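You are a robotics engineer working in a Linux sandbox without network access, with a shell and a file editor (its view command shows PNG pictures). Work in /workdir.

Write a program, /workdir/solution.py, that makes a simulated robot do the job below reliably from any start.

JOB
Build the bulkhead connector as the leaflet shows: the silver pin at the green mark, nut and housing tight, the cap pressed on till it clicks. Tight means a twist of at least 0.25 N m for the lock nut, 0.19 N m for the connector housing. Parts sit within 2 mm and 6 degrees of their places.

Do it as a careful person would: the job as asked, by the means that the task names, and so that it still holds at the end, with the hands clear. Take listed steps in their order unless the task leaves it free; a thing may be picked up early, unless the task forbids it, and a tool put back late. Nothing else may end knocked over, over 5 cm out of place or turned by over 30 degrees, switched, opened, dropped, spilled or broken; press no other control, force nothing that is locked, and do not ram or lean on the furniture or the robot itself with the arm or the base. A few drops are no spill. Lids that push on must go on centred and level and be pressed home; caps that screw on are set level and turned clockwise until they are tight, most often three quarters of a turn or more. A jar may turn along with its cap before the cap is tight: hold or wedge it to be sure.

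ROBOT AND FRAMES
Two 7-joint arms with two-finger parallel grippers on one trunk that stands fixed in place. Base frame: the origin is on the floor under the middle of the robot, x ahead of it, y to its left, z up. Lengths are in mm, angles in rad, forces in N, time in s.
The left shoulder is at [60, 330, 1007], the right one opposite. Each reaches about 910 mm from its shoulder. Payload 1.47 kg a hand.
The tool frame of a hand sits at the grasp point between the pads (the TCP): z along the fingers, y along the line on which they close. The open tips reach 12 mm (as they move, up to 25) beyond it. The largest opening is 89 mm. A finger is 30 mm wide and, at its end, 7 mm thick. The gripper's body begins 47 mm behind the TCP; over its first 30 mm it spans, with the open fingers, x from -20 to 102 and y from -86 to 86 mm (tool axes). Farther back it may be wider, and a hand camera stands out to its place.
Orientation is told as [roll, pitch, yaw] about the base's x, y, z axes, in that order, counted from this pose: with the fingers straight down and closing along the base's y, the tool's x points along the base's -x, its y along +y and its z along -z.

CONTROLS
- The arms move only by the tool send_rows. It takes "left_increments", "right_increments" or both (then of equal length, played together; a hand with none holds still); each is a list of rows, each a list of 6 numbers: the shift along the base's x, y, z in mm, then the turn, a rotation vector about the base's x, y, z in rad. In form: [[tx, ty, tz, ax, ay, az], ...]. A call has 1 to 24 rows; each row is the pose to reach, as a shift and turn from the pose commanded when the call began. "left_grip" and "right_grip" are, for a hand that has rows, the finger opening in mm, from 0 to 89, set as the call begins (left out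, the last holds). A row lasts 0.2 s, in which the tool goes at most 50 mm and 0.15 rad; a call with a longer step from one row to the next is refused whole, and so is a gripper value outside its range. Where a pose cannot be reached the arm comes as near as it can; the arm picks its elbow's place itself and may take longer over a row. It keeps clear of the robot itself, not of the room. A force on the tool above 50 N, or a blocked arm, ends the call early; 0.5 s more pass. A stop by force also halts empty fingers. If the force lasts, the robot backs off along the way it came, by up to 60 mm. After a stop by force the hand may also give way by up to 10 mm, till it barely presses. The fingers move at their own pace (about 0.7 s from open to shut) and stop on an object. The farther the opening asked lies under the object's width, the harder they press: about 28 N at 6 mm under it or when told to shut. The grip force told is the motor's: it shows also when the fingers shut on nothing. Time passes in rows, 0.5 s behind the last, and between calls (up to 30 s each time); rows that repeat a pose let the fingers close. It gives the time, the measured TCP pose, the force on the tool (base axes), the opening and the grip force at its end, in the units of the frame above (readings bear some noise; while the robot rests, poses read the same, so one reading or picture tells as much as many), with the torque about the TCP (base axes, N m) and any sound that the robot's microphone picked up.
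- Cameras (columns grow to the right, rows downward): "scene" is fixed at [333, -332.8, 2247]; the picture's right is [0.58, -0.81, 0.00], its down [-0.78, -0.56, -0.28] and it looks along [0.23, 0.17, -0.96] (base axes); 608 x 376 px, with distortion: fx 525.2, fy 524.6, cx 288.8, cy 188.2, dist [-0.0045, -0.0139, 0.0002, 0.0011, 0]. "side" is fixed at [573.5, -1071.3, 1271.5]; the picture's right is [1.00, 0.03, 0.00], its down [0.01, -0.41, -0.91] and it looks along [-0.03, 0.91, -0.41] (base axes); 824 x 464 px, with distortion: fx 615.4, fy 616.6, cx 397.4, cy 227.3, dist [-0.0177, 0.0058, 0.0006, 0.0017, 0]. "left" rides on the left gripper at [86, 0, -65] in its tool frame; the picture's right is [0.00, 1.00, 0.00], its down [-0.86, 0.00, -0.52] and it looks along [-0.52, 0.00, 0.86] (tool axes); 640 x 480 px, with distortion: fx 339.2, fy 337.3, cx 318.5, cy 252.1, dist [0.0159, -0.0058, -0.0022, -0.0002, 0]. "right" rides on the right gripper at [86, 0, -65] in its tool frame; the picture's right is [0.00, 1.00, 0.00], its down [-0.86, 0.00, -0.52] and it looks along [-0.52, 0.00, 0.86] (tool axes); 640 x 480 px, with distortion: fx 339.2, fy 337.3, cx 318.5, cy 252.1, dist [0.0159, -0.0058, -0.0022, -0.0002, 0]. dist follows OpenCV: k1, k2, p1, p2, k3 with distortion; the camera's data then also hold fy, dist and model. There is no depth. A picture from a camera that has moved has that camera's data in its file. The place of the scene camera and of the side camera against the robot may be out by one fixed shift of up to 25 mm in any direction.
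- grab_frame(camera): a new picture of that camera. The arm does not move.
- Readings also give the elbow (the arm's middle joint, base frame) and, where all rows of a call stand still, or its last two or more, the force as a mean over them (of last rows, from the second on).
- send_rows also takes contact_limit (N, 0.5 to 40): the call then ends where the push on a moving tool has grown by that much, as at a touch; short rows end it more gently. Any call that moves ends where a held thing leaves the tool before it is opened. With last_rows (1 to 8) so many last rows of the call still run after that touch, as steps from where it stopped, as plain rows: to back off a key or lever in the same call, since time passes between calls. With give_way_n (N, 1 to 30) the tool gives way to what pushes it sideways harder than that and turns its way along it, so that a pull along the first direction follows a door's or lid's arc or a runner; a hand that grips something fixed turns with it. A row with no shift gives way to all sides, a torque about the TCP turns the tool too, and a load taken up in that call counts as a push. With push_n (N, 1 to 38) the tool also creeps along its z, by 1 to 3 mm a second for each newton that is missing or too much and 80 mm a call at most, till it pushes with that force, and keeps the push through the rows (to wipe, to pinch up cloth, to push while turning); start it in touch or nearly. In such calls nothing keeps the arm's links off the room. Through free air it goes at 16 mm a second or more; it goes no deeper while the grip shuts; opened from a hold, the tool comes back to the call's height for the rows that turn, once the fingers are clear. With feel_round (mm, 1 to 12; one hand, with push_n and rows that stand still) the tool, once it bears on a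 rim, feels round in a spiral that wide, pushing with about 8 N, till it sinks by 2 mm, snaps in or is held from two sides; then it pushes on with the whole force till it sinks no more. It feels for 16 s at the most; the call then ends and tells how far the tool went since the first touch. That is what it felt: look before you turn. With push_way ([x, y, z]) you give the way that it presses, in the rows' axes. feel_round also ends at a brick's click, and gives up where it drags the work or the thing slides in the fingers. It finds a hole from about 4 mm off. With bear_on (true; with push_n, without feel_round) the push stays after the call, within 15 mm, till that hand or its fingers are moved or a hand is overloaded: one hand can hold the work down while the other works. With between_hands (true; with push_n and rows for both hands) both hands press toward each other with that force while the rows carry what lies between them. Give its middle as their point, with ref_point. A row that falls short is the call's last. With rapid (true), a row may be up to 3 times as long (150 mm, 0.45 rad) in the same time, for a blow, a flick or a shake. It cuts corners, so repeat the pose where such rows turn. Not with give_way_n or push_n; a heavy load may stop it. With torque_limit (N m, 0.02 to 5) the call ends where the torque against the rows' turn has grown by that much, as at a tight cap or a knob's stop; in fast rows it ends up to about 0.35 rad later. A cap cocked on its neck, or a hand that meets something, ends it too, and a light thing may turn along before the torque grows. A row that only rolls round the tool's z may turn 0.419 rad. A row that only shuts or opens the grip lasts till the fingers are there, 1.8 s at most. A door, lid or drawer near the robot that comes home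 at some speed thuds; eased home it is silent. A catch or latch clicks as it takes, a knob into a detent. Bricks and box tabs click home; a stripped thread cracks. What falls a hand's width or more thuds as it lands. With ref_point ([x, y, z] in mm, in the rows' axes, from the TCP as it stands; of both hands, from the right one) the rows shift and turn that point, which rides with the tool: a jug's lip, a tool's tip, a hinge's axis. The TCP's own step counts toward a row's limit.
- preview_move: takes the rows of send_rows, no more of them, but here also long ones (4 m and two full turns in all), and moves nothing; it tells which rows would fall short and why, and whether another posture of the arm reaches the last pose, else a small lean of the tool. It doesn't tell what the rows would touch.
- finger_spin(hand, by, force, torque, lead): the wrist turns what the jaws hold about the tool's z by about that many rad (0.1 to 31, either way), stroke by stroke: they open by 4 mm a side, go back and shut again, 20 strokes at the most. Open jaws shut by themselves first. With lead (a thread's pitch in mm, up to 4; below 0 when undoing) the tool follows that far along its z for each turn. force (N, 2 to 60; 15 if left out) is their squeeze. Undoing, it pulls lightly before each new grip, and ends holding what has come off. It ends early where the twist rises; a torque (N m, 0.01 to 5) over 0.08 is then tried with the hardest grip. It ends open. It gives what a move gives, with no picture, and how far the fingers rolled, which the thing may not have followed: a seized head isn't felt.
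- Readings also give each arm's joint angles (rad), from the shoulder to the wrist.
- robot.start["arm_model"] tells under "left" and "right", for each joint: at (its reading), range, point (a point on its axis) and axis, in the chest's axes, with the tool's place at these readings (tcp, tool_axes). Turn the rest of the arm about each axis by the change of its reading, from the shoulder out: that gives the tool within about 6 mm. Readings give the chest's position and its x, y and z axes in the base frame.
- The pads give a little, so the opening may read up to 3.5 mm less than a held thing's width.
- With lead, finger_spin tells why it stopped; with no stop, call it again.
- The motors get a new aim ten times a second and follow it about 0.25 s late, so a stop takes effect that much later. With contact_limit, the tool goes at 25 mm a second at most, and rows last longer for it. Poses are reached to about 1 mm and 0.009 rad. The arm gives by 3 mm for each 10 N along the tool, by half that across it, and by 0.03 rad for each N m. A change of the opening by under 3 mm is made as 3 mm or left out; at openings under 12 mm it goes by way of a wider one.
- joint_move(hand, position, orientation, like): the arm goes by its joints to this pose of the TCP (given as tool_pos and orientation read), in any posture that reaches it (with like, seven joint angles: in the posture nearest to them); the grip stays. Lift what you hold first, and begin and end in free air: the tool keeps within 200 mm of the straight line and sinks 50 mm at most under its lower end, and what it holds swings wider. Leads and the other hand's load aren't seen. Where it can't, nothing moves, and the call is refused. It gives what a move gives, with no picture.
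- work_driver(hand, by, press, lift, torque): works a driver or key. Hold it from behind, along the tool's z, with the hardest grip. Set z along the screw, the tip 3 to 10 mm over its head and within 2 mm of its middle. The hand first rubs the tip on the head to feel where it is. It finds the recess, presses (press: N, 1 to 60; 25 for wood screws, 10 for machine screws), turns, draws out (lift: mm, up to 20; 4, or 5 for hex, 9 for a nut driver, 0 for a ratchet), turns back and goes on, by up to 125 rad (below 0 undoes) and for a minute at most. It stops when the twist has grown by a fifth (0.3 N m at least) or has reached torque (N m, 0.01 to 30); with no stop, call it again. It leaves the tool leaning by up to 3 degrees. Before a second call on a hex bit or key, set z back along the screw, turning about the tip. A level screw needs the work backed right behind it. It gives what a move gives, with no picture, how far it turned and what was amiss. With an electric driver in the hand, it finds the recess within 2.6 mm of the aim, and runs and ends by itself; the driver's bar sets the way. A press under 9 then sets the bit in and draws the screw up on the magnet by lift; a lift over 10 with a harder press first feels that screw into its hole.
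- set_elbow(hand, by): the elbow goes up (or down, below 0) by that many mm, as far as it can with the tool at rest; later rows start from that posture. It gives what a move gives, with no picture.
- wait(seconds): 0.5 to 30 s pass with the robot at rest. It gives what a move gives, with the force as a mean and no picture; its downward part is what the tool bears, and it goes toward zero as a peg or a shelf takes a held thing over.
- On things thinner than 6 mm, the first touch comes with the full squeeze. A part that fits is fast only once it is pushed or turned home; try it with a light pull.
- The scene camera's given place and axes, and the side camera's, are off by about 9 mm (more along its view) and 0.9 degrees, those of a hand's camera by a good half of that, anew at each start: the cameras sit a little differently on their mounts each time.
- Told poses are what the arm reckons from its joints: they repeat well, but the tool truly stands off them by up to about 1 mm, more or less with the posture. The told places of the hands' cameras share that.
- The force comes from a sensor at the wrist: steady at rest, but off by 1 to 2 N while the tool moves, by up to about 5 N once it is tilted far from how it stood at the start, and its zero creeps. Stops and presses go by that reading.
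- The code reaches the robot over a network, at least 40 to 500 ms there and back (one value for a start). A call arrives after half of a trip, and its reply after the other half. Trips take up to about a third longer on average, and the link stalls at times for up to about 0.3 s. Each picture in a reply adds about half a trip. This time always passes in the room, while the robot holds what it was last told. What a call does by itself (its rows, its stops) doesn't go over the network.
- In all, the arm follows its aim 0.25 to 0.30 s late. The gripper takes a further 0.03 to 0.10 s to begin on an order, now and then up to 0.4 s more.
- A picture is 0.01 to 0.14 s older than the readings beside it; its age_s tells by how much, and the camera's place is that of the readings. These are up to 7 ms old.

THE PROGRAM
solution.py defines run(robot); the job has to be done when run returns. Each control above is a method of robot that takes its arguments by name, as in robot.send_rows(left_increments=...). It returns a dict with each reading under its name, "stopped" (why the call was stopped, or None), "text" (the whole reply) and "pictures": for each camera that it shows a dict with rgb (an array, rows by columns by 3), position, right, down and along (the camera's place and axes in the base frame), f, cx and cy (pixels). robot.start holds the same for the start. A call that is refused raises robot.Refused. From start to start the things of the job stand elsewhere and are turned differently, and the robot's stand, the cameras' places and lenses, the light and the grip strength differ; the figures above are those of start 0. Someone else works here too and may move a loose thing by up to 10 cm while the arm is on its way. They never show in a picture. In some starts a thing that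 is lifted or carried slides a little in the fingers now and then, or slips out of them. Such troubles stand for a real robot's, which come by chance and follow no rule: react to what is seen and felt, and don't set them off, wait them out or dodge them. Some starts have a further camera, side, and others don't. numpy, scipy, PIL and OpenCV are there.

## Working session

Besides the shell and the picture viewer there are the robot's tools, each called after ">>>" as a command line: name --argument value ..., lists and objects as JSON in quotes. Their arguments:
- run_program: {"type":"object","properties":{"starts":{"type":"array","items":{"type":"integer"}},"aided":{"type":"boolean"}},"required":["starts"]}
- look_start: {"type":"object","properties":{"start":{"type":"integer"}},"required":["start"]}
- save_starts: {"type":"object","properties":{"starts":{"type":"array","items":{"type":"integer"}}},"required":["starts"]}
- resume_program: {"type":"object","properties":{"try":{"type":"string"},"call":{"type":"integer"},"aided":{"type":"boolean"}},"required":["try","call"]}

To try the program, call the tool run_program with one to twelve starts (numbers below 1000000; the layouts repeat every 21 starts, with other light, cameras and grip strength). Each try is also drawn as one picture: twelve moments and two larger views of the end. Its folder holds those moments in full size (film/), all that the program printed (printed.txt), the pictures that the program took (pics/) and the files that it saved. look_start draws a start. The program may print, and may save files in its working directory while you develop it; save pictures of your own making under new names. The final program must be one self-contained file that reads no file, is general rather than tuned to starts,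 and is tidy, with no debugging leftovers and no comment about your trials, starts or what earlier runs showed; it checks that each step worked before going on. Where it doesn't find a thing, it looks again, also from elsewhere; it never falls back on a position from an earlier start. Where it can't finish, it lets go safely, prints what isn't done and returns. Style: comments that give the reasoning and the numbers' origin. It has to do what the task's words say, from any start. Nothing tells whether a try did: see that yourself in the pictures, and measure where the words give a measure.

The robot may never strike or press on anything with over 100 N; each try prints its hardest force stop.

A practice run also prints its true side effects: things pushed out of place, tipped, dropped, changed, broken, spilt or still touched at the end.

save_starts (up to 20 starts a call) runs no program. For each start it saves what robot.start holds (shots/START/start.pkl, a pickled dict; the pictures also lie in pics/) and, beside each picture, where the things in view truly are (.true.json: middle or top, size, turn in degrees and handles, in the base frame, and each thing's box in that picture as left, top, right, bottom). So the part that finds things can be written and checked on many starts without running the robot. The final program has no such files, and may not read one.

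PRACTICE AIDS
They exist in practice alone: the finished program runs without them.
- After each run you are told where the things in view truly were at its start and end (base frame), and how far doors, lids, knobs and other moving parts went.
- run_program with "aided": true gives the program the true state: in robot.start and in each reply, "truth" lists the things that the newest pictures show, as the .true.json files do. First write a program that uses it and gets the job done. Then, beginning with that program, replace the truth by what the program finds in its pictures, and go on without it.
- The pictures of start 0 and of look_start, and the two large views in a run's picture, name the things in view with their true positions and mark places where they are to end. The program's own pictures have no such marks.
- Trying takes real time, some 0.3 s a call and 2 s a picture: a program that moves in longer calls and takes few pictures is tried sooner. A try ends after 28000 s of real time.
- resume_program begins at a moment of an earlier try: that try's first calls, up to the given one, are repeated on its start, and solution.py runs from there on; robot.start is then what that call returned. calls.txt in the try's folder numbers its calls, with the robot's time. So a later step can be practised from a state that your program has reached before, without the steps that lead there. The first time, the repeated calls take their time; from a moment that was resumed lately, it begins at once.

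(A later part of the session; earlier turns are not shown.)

View /workdir/pics/m.png

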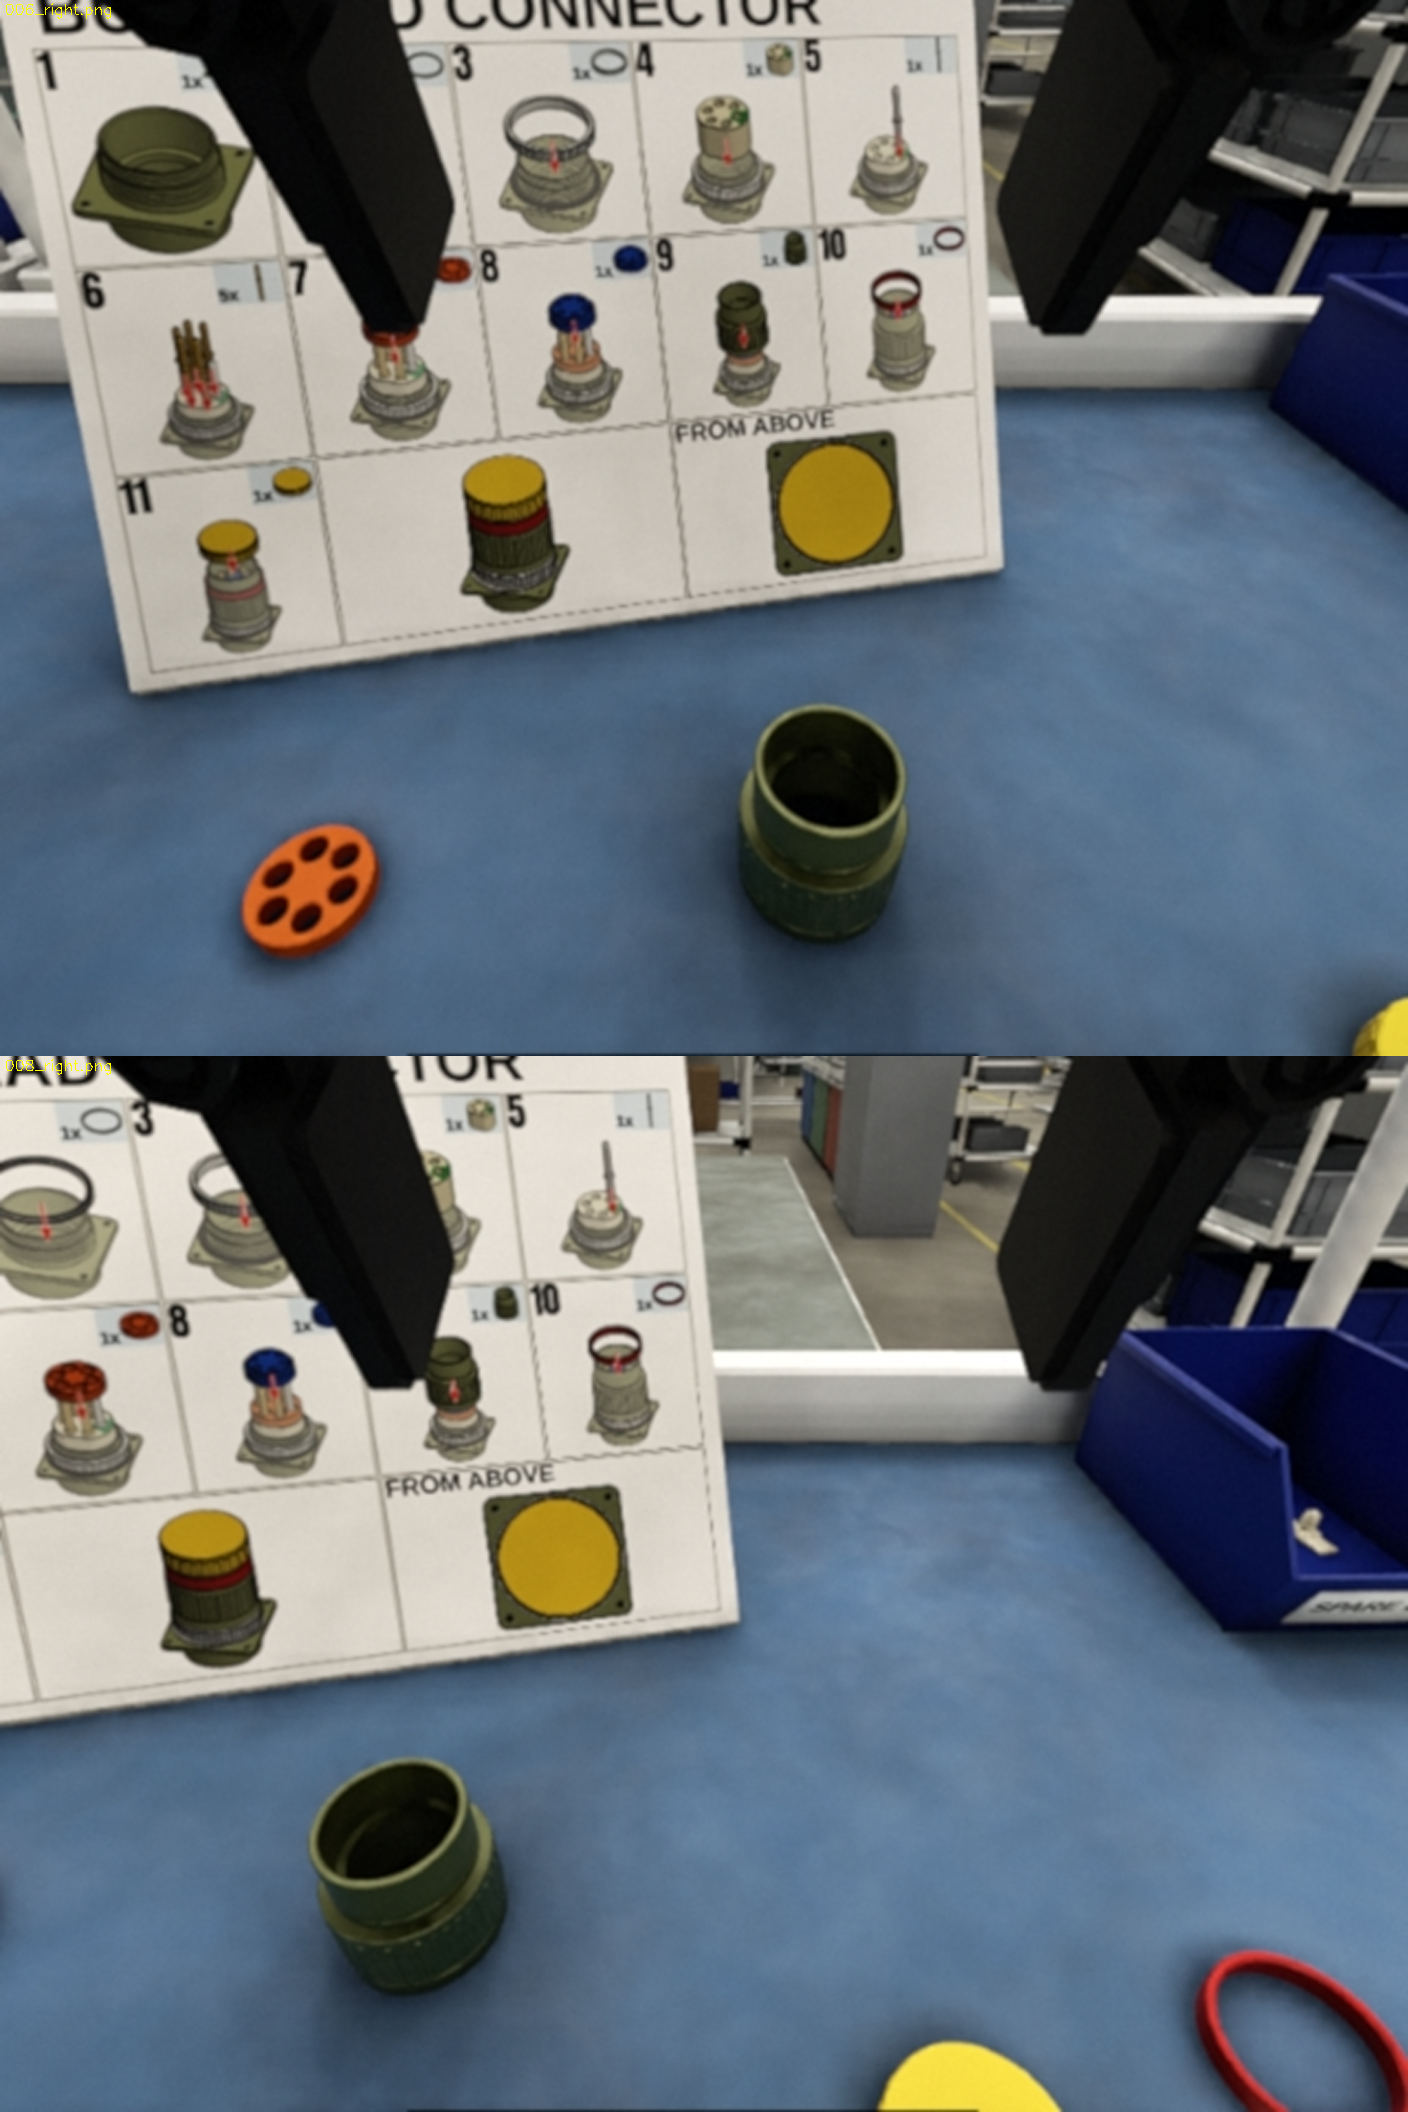

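View /workdir/pics/m2.png

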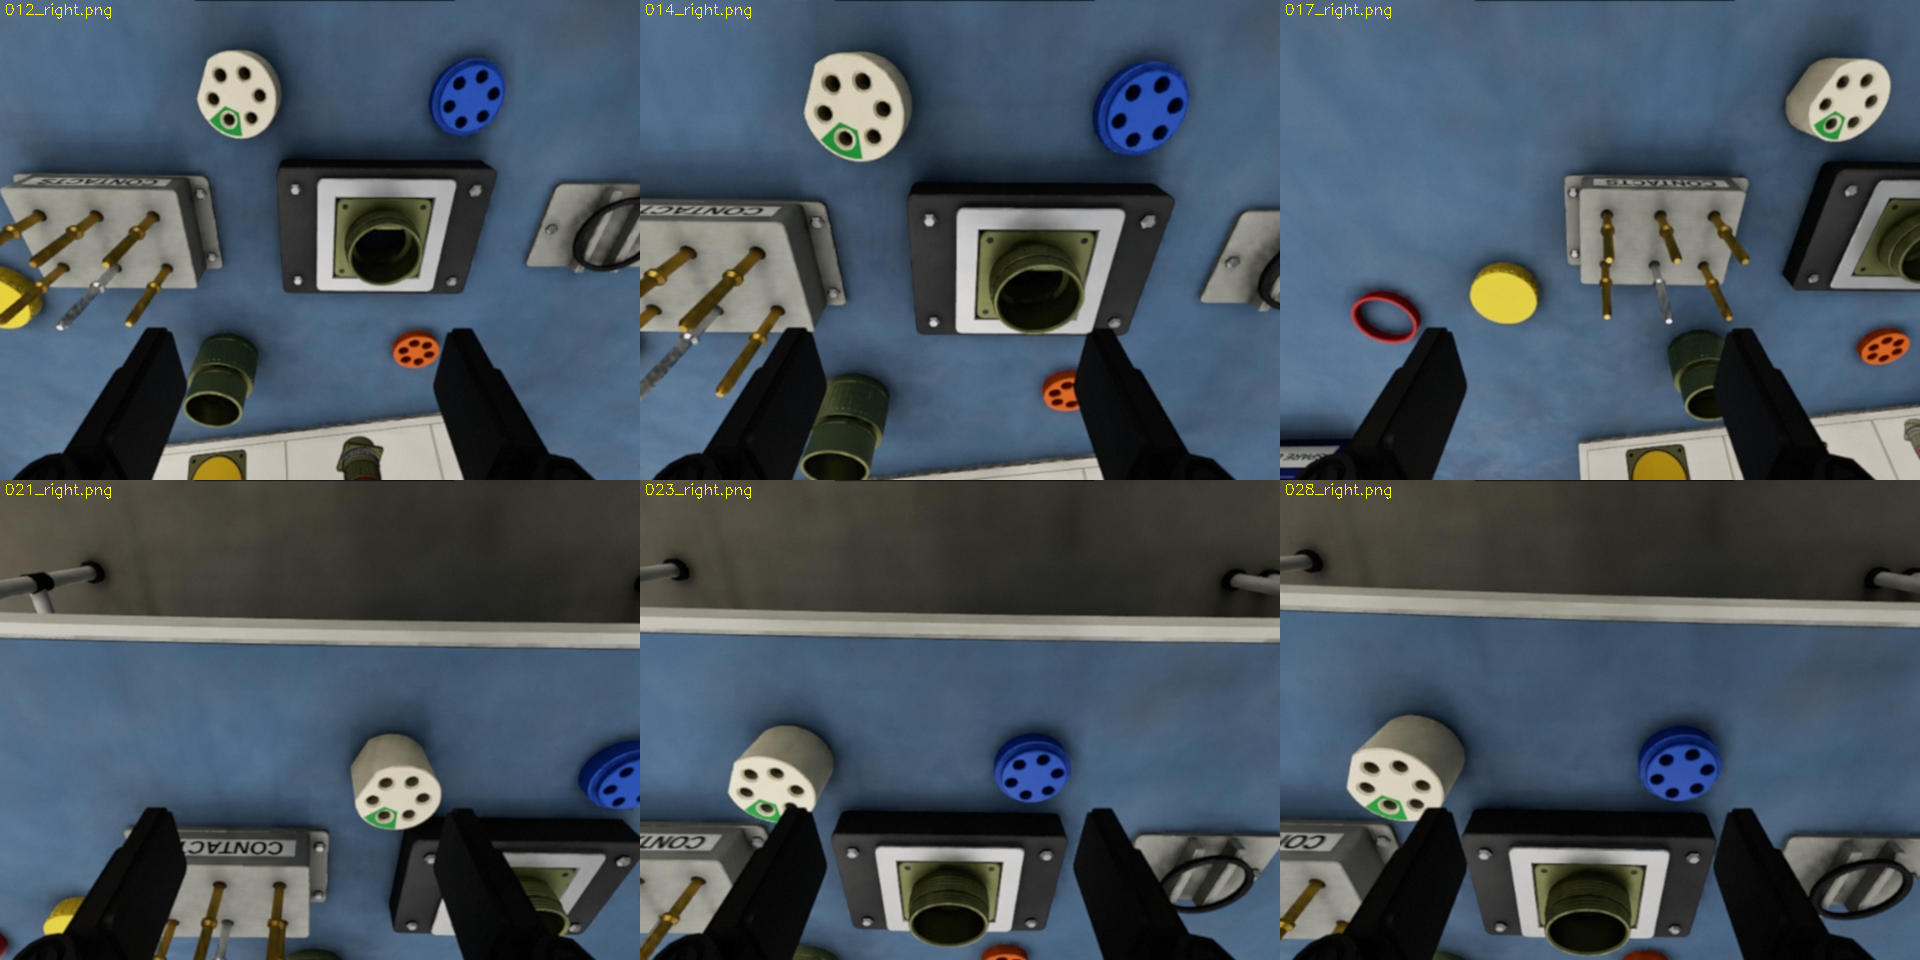

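View /workdir/pics/m3.png

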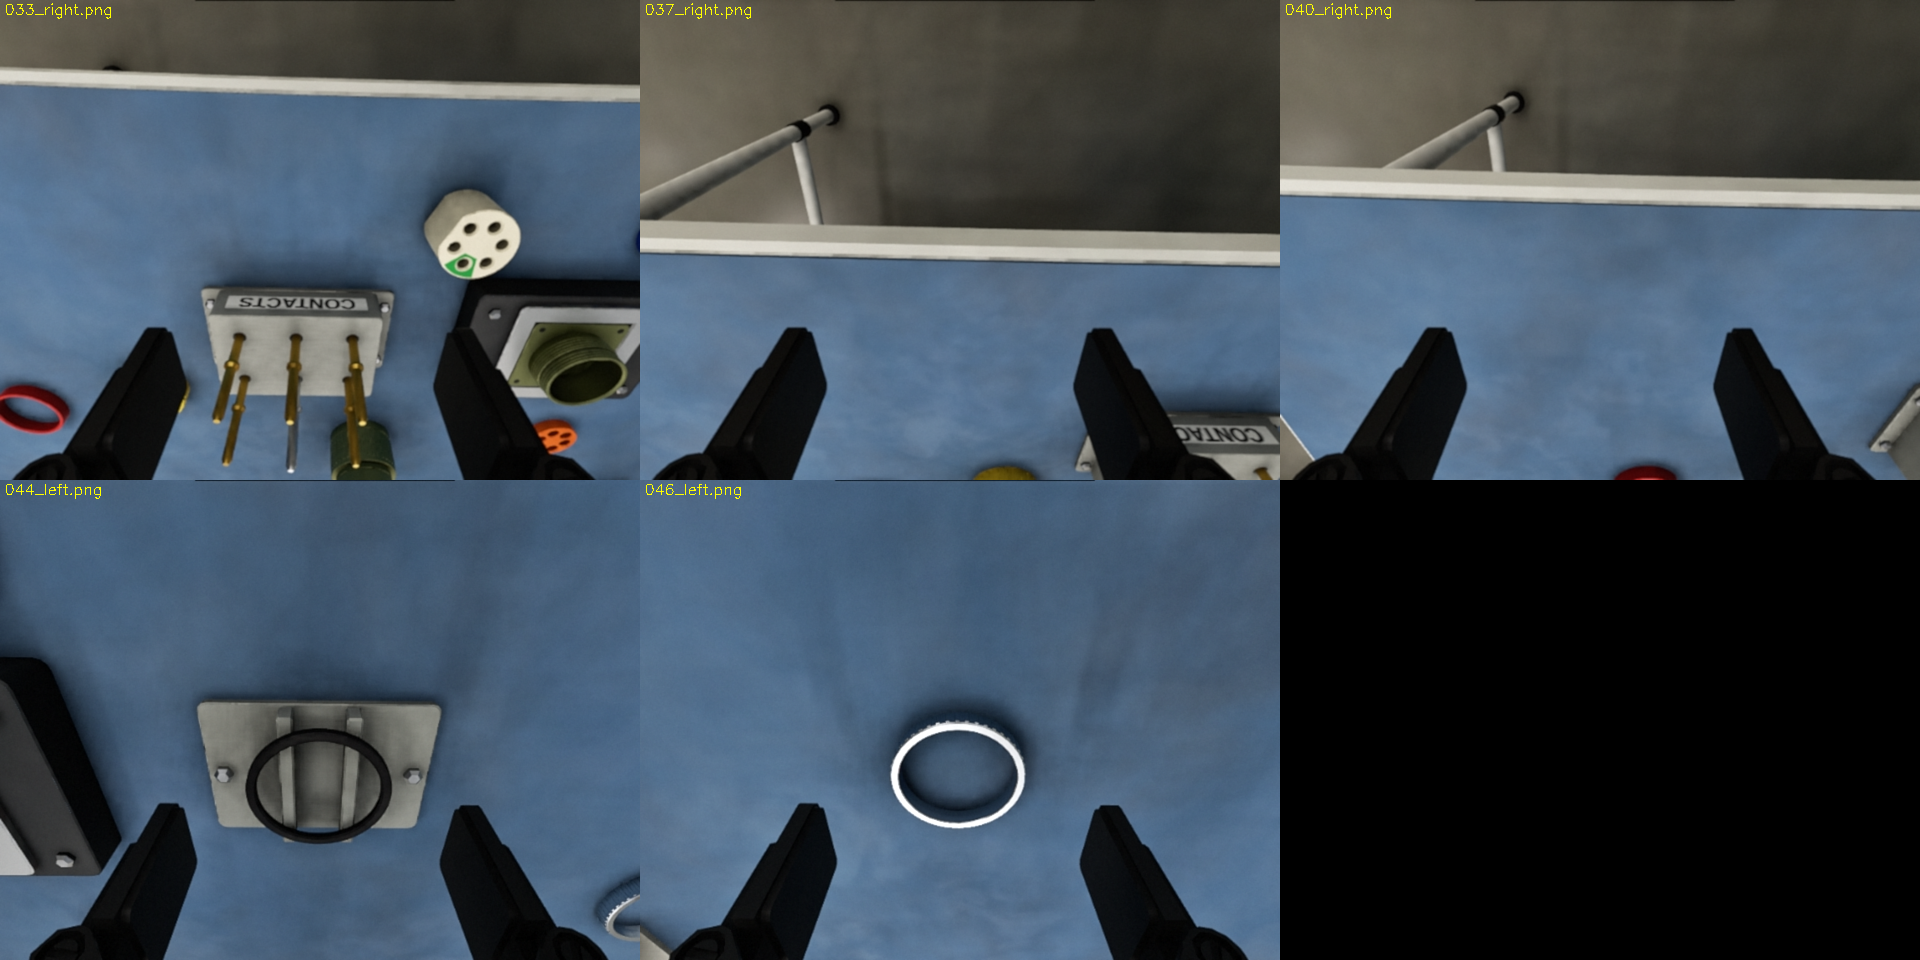

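```bash
cd /workdir; cat > dev/truth.py <<'EOF'
import json,pickle,numpy as np
def truth(s):
    T={}
    import glob
    for f in glob.glob(f'/workdir/shots/{s}/pics/*.true.json'):
        for t in json.load(open(f))['things']:
            T[(t['name'],tuple(t['centre']))]=t
    D={}
    for (n,c),t in T.items():
        if n=='contact pin': D.setdefault(n,[]).append(t)
        else: D[n]=t
    return D
if __name__=='__main__':
    SH={'l':np.array([60,330.]),'r':np.array([60,-330.])}
    for s in range(21):
        D=truth(s); e=np.array(D['earth pin']['centre'][:2]); sh=e+[-20,185]
        out=f"{s:2d} shell {sh} L{np.linalg.norm(sh-SH['l']):.0f} R{np.linalg.norm(sh-SH['r']):.0f} |"
        for n in ['lock nut','lower insert','seal disc','upper insert','connector housing','coding ring','dust cap']:
            c=np.array(D[n]['centre'][:2]); out+=f" {n.split()[0][:4]}{n.split()[1][:3]} L{np.linalg.norm(c-SH['l']):.0f}/R{np.linalg.norm(c-SH['r']):.0f}"
        print(out)
EOF
python3 dev/truth.py
```

```text
 0 shell [665.   0.] L689 R689 | locknut L703/R991 loweins L662/R570 sealdis L784/R824 uppeins L590/R639 connhou L874/R772 codirin L1024/R708 dustcap L923/R672
 1 shell [665.   0.] L689 R689 | locknut L576/R832 loweins L872/R738 sealdis L701/R934 uppeins L559/R626 connhou L854/R848 codirin L667/R530 dustcap L882/R617
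 2 shell [665.   0.] L689 R689 | locknut L529/R678 loweins L604/R849 sealdis L697/R874 uppeins L525/R781 connhou L869/R741 codirin L968/R739 dustcap L788/R512
 3 shell [665.   0.] L689 R689 | locknut L508/R769 loweins L659/R910 sealdis L580/R627 uppeins L688/R775 connhou L809/R825 codirin L899/R754 dustcap L933/R634
 4 shell [665.   0.] L689 R689 | locknut L537/R720 loweins L771/R801 sealdis L534/R875 uppeins L716/R908 connhou L875/R732 codirin L676/R547 dustcap L920/R556
 5 shell [665. 100.] L647 R742 | locknut L599/R943 loweins L819/R870 sealdis L530/R699 uppeins L707/R996 connhou L803/R780 codirin L722/R822 dustcap L864/R762
 6 shell [715.  50.] L712 R757 | locknut L723/R975 loweins L606/R674 sealdis L809/R952 uppeins L558/R743 connhou L842/R917 codirin L824/R589 dustcap L917/R679
 7 shell [665.  50.] L667 R714 | locknut L702/R974 loweins L788/R1059 sealdis L623/R585 uppeins L518/R742 connhou L878/R787 codirin L841/R824 dustcap L879/R665
 8 shell [665.   0.] L689 R689 | locknut L646/R911 loweins L500/R840 sealdis L558/R656 uppeins L838/R857 connhou L854/R808 codirin L660/R574 dustcap L920/R609
 9 shell [665. -50.] L714 R667 | locknut L647/R885 loweins L610/R568 sealdis L530/R702 uppeins L738/R912 connhou L805/R777 codirin L725/R513 dustcap L986/R703
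10 shell [665. -50.] L714 R667 | locknut L591/R820 loweins L768/R803 sealdis L749/R912 uppeins L560/R651 connhou L916/R757 codirin L709/R534 dustcap L1063/R680
11 shell [665.   0.] L689 R689 | locknut L535/R702 loweins L791/R828 sealdis L491/R773 uppeins L607/R866 connhou L822/R776 codirin L905/R781 dustcap L936/R675
12 shell [665.   0.] L689 R689 | locknut L663/R903 loweins L937/R760 sealdis L625/R568 uppeins L526/R663 connhou L826/R772 codirin L1065/R841 dustcap L865/R590
13 shell [665. -50.] L714 R667 | locknut L572/R627 loweins L744/R528 sealdis L524/R707 uppeins L749/R781 connhou L860/R761 codirin L827/R508 dustcap L979/R647
14 shell [665.   0.] L689 R689 | locknut L536/R857 loweins L590/R610 sealdis L766/R821 uppeins L688/R887 connhou L820/R742 codirin L964/R841 dustcap L889/R618
15 shell [665.  50.] L667 R714 | locknut L577/R941 loweins L489/R788 sealdis L760/R795 uppeins L554/R641 connhou L797/R754 codirin L916/R738 dustcap L827/R558
16 shell [665.   0.] L689 R689 | locknut L622/R883 loweins L502/R836 sealdis L710/R882 uppeins L722/R791 connhou L804/R727 codirin L753/R516 dustcap L939/R724
17 shell [665.   0.] L689 R689 | locknut L553/R695 loweins L509/R747 sealdis L644/R579 uppeins L708/R862 connhou L808/R784 codirin L1017/R812 dustcap L1003/R676
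18 shell [665.   0.] L689 R689 | locknut L617/R866 loweins L637/R556 sealdis L537/R816 uppeins L715/R846 connhou L806/R872 codirin L1015/R776 dustcap L895/R716
19 shell [665. 100.] L647 R742 | locknut L556/R914 loweins L745/R958 sealdis L666/R983 uppeins L510/R781 connhou L806/R822 codirin L595/R633 dustcap L900/R794
20 shell [ 665. -100.] L742 R647 | locknut L553/R729 loweins L870/R931 sealdis L820/R784 uppeins L692/R906 connhou L914/R730 codirin L736/R523 dustcap L984/R672
```

```bash
cd /workdir; cat > dev/lib0.py <<'EOF'
import numpy as np, cv2, pickle
from scipy.spatial.transform import Rotation as Rot
R0 = np.diag([-1., 1., -1.])
UP = np.array([0,0,1.])
SH = {'left':np.array([60,330,1007.]),'right':np.array([60,-330,1007.])}
def rpy(o): return Rot.from_euler('xyz', o).as_matrix() @ R0
def frame(head, tilt=0.):
    head, tilt = np.radians(head), np.radians(tilt)
    h = np.array([np.cos(head), np.sin(head), 0]); z = np.sin(tilt)*h - np.cos(tilt)*UP; x = np.cos(tilt)*h + np.sin(tilt)*UP
    return np.column_stack([x, np.cross(z, x), z])
def rv(R): return Rot.from_matrix(R).as_rotvec()
def mat(w): return Rot.from_rotvec(w).as_matrix()
class Arm:
    def __init__(s, robot, hand):
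        s.r = robot; s.h = hand
        s.last = robot.start; s.n=0
    def radial(s,p): d=np.array(p)[:2]-SH[s.h][:2]; return np.degrees(np.arctan2(d[1],d[0]))
    @property
    def p(s): return np.array(s.last[s.h+'_tool_pos'])
    @property
    def R(s): return rpy(s.last[s.h+'_orientation'])
    @property
    def F(s): return np.array(s.last[s.h+'_ft_force'])
    @property
    def M(s): return np.array(s.last[s.h+'_moment'])
    @property
    def w(s): return s.last[s.h+'_grip_width']
    def notes(s):
        return [l for l in s.last['text'].split('\n') if not l.startswith(('left_','right_','chest','time:')) and 'joints allow' not in l]
    def show(s, tag=''):
        L=s.last; h=s.h
        print(tag, 't%.1f'%L['time'], 'p',L[h+'_tool_pos'],'o',L[h+'_orientation'],'F',L[h+'_ft_force'],'M',L[h+'_moment'],'w',L[h+'_grip_width'],'gf',L[h+'_grip_force'],'stop',L['stopped'], s.notes())
    def rows(s, rows, grip=None, **kw):
        a = {s.h+'_increments': [[float(x) for x in r] for r in rows]}
        if grip is not None: a[s.h+'_grip'] = float(grip)
        s.last = s.r.send_rows(**a, **kw)
        return s.last
    def go(s, p, R=None, grip=None, step=40., astep=0.13, hold=0, fine=0, **kw):
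        p = np.array(p, float); R = s.R if R is None else R
        while True:
            d = p - s.p; w = rv(R @ s.R.T)
            n = int(max(1, np.ceil(np.linalg.norm(d)/step), np.ceil(np.linalg.norm(w)/astep)))
            m = min(24-hold, n)
            rows = [list(d*(i+1)/n)+list(w*(i+1)/n) for i in range(m)]
            if m == n: rows += [rows[-1]]*hold
            s.rows(rows, grip, **kw)
            if s.last['stopped'] or s.notes(): s.show('NOTE')
            if m == n or s.last['stopped'] or s.notes(): break
        for i in range(fine):
            s.rows([list(p-s.p)+list(rv(R@s.R.T))]*2)
        return s.last
    def shift(s, d, n=1, hold=0, **kw):
        d=np.r_[d,np.zeros(6-len(d))]
        return s.rows([d*(i+1)/n for i in range(n)]+[d]*hold, **kw)
    def grip(s,w):
        return s.rows([[0]*6], grip=w)
    def pic(s, name=None, cam=None):
        r = s.r.grab_frame(camera=cam or s.h)
        p = r['pictures'][cam or s.h]
        if name:
            r2=dict(r); r2['state']={k:v for k,v in s.last.items() if k!='pictures'}
            pickle.dump(r2, open(name+'.pkl','wb')); cv2.imwrite(name+'.png', p['rgb'][...,::-1])
        return p
    def turn_out(s, p):
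        sg = 1 if s.h=='right' else -1
        s.go(s.p, frame(180+sg*100)); s.go(p, frame(s.radial(p)))
    def cam_at(s, target, dist, head, tilt, **kw):
        R = frame(head, tilt); along = R@np.array([-0.517,0,0.856])
        c = np.array(target,float) - along*dist
        return s.go(c - R@np.array([86,0,-65.]), R, **kw)
EOF
cat > dev/ex2.py <<'EOF'
def run(robot):
    R = Arm(robot,'right'); L = Arm(robot,'left')
    R.turn_out([500,-300,1000]); R.show(); print(R.last['right_joint angles'])
    # reach test
    for tilt in (0,10,20,30,40,50):
        for z in (750, 880):
            lo,hi=650,900
            for i in range(6):
                d=(lo+hi)/2
                p=np.array([60+d*np.cos(.3),-330+d*np.sin(.3),z]); Rm=frame(np.degrees(.3),tilt)
                r=robot.preview_move(right_increments=[[float(x) for x in list(p-R.p)+list(rv(Rm@R.R.T))]])
                if tilt==0 and z==750: print(d, r['text'], {k:v for k,v in r.items() if k not in('text','truth')})
                if 'short' in r['text']: hi=d
                else: lo=d
            print('reach',tilt,z,lo,hi)
    S=[665,0,785]
    R.go([640,-20,920],frame(28,0))
    for k,hd in enumerate([28,88,148,208,88,28,-32,-92,-152,-92,-32]):
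        R.go([655,-5,880],frame(hd,0),hold=2); R.show('roll'); print(R.last['right_joint angles'])
        if k not in (4,5,9,10): R.pic('roll%02d'%k)
    R.go([655,-5,880],frame(28,0))
    for k,(d,hd,t) in enumerate([(150,28,30),(135,28,30),(135,0,15),(135,60,15),(125,28,0),(125,90,0),(125,-40,0)]):
        R.cam_at(S,d,hd,t,hold=2); R.show('shell'); R.pic('shell%d'%k)
    R.go(R.p+[0,0,60]); R.go([600,-86,900],frame(28,0))
    for k,(d,hd,t) in enumerate([(130,28,30),(125,-40,0),(125,28,0)]):
        R.cam_at([575,-86,771],d,hd,t,hold=2); R.show('low'); R.pic('low%d'%k)
    R.go(R.p+[0,0,60]); R.go([577,45,880],frame(28,0))
    for k,(d,hd,t) in enumerate([(130,28,30),(125,-60,0)]):
        R.cam_at([577,45,754],d,hd,t,hold=2); R.show('up'); R.pic('up%d'%k)
    R.go(R.p+[0,0,100]); R.go([600,-185,920],frame(15,0))
    for k,(d,hd,t) in enumerate([(150,15,30),(150,15,0),(150,-60,0),(150,70,0)]):
        R.cam_at([665,-185,820],d,hd,t,hold=2); R.show('pins'); R.pic('pins%d'%k)
    R.go([700,-250,920],frame(10,20))
    for k,(T,d,hd,t) in enumerate([([805,-127,800],135,15,30),([731,-304,755],130,0,30),([731,-304,755],125,0,0),([763,-415,750],125,0,0),([763,-415,750],130,0,30)]):
        R.cam_at(np.array(T)+[0,0,60],d,hd,t)
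        R.cam_at(T,d,hd,t,hold=2); R.show('misc'); R.pic('misc%d'%k)
        R.go(R.p+[0,0,60])
    R.go([550,-400,950],frame(0,0))
    for w in (89,60,40,20,5):
        R.grip(w); R.show('w'); R.pic('fing%d'%w)
    R.grip(89)
    L.last=R.last
    L.turn_out([500,300,1000])
    for k,(T,d,hd,t) in enumerate([([762,369,749],130,0,30),([762,369,749],125,0,0),([665,170,758],130,-15,30),([665,170,758],125,-15,0),([792,49,749],130,-20,30),([792,49,749],130,-20,15)]):
        L.cam_at(np.array(T)+[0,0,60],d,hd,t)
        L.cam_at(T,d,hd,t,hold=2); L.show('lmisc'); L.pic('lmisc%d'%k)
        L.go(L.p+[0,0,60])
EOF
cat dev/lib0.py dev/ex2.py > solution.py
```

```text
(no output)
```

>>> run_program --starts '[0]' --aided true

```text
start 0: the program ran to its end; ended at 162 s after 191 calls; force stops 0; side effects: none; picture: runs/004_start0/film.png
truly, at the start (base frame, mm): flange gasket middle [665.0, 170.0, 756.0], turned -90.0 degrees; lower insert middle [575.0, -86.0, 755.0], turned -26.0 degrees; earth pin middle [685.0, -185.0, 787.0], turned -90.0 degrees; contact pin middle [685.0, -221.0, 785.0], turned -90.0 degrees; contact pin middle [645.0, -149.0, 785.0], turned -90.0 degrees; contact pin middle [645.0, -185.0, 785.0], turned -90.0 degrees; contact pin middle [645.0, -221.0, 785.0], turned -90.0 degrees; contact pin middle [685.0, -149.0, 785.0], turned -90.0 degrees; seal disc middle [792.0, 49.0, 744.0], turned -162.0 degrees; upper insert middle [577.0, 45.0, 747.0], turned 46.0 degrees; coding ring middle [763.0, -415.0, 745.0], turned -46.0 degrees; lock nut middle [762.0, 369.0, 745.0], turned 20.0 degrees; connector housing middle [805.0, -127.0, 770.0], turned -54.0 degrees; dust cap middle [731.0, -304.0, 747.0], turned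 42.0 degrees; connector shell middle [665.0, 0.0, 763.0], turned -90.0 degrees
truly, at the end (base frame, mm): flange gasket middle [665.0, 170.0, 756.0], turned -90.0 degrees; lower insert middle [575.0, -86.0, 755.0], turned -26.0 degrees; earth pin middle [685.0, -185.0, 787.0], turned -90.0 degrees; contact pin middle [685.0, -221.0, 785.0], turned -90.0 degrees; contact pin middle [645.0, -149.0, 785.0], turned -90.0 degrees; contact pin middle [645.0, -185.0, 785.0], turned -90.0 degrees; contact pin middle [645.0, -221.0, 785.0], turned -90.0 degrees; contact pin middle [685.0, -149.0, 785.0], turned -90.0 degrees; seal disc middle [792.0, 49.0, 744.0], turned -162.0 degrees; upper insert middle [577.0, 45.0, 747.0], turned 46.0 degrees; coding ring middle [763.0, -415.0, 745.0], turned -46.0 degrees; lock nut middle [762.0, 369.0, 745.0], turned 20.0 degrees; connector housing middle [805.0, -127.0, 770.0], turned -54.0 degrees; dust cap middle [731.0, -304.0, 747.0], turned 42.0 degrees; connector shell middle [665.0, 0.0, 763.0], turned -90.0 degrees
d)']
NOTE t156.7 p [435.0, 167.6, 1089.5] o [-0.002, -0.003, -1.473] F [-0.1, 0.0, 0.5] M [0.03, -0.02, -0.01] w 88.8 gf 0.0 stop None ["left hand out of reach, approached as far as the arm can: row 1 (row 1: the arm would meet the robot's body; short by 30.0 mm and 0.0 rad)"]
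NOTE t157.5 p [435.0, 167.6, 1089.5] o [-0.002, -0.003, -1.473] F [0.0, 0.2, 0.3] M [-0.01, 0.0, 0.0] w 88.8 gf 0.0 stop None ['left hand out of reach, approached as far as the arm can: row 1 (row 1: joint 7 at its end (1 is at the shoulder); short by 26.0 mm and 0.122 rad)']
NOTE t158.3 p [435.0, 167.6, 1089.5] o [-0.002, -0.003, -1.473] F [0.0, 0.1, 0.4] M [0.0, -0.01, -0.01] w 88.8 gf 0.1 stop None ['left hand out of reach, approached as far as the arm can: row 1 (row 1: joint 7 at its end (1 is at the shoulder); short by 29.0 mm and 0.122 rad)']
lmisc t158.3 p [435.0, 167.6, 1089.5] o [-0.002, -0.003, -1.473] F [0.0, 0.1, 0.4] M [0.0, -0.01, -0.01] w 88.8 gf 0.1 stop None ['left hand out of reach, approached as far as the arm can: row 1 (row 1: joint 7 at its end (1 is at the shoulder); short by 29.0 mm and 0.122 rad)']
NOTE t159.3 p [435.0, 167.6, 1089.5] o [-0.002, -0.003, -1.473] F [-0.1, 0.0, 0.5] M [0.01, -0.01, -0.01] w 88.8 gf 0.0 stop None ["left hand out of reach, approached as far as the arm can: row 1 (row 1: the arm would meet the robot's body; short by 30.0 mm and 0.0 rad)"]
NOTE t160.2 p [435.0, 167.6, 1089.5] o [-0.002, -0.003, -1.473] F [-0.1, 0.1, 0.4] M [0.0, -0.01, -0.01] w 88.8 gf 0.1 stop None ['left hand out of reach, approached as far as the arm can: row 1 (row 1: joint 7 at its end (1 is at the shoulder); short by 26.0 mm and 0.122 rad)']
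NOTE t161.0 p [435.0, 167.6, 1089.5] o [-0.002, -0.003, -1.473] F [0.0, 0.1, 0.4] M [0.0, -0.01, -0.01] w 88.8 gf 0.1 stop None ['left hand out of reach, approached as far as the arm can: row 1 (row 1: joint 7 at its end (1 is at the shoulder); short by 29.0 mm and 0.122 rad)']
lmisc t161.0 p [435.0, 167.6, 1089.5] o [-0.002, -0.003, -1.473] F [0.0, 0.1, 0.4] M [0.0, -0.01, -0.01] w 88.8 gf 0.1 stop None ['left hand out of reach, approached as far as the arm can: row 1 (row 1: joint 7 at its end (1 is at the shoulder); short by 29.0 mm and 0.122 rad)']
NOTE t162.0 p [435.0, 167.6, 1089.5] o [-0.002, -0.003, -1.473] F [-0.1, 0.2, 0.4] M [-0.01, -0.01, -0.01] w 88.8 gf 0.1 stop None ["left hand out of reach, approached as far as the arm can: row 1 (row 1: the arm would meet the robot's body; short by 30.0 mm and 0.0 rad)"]
```

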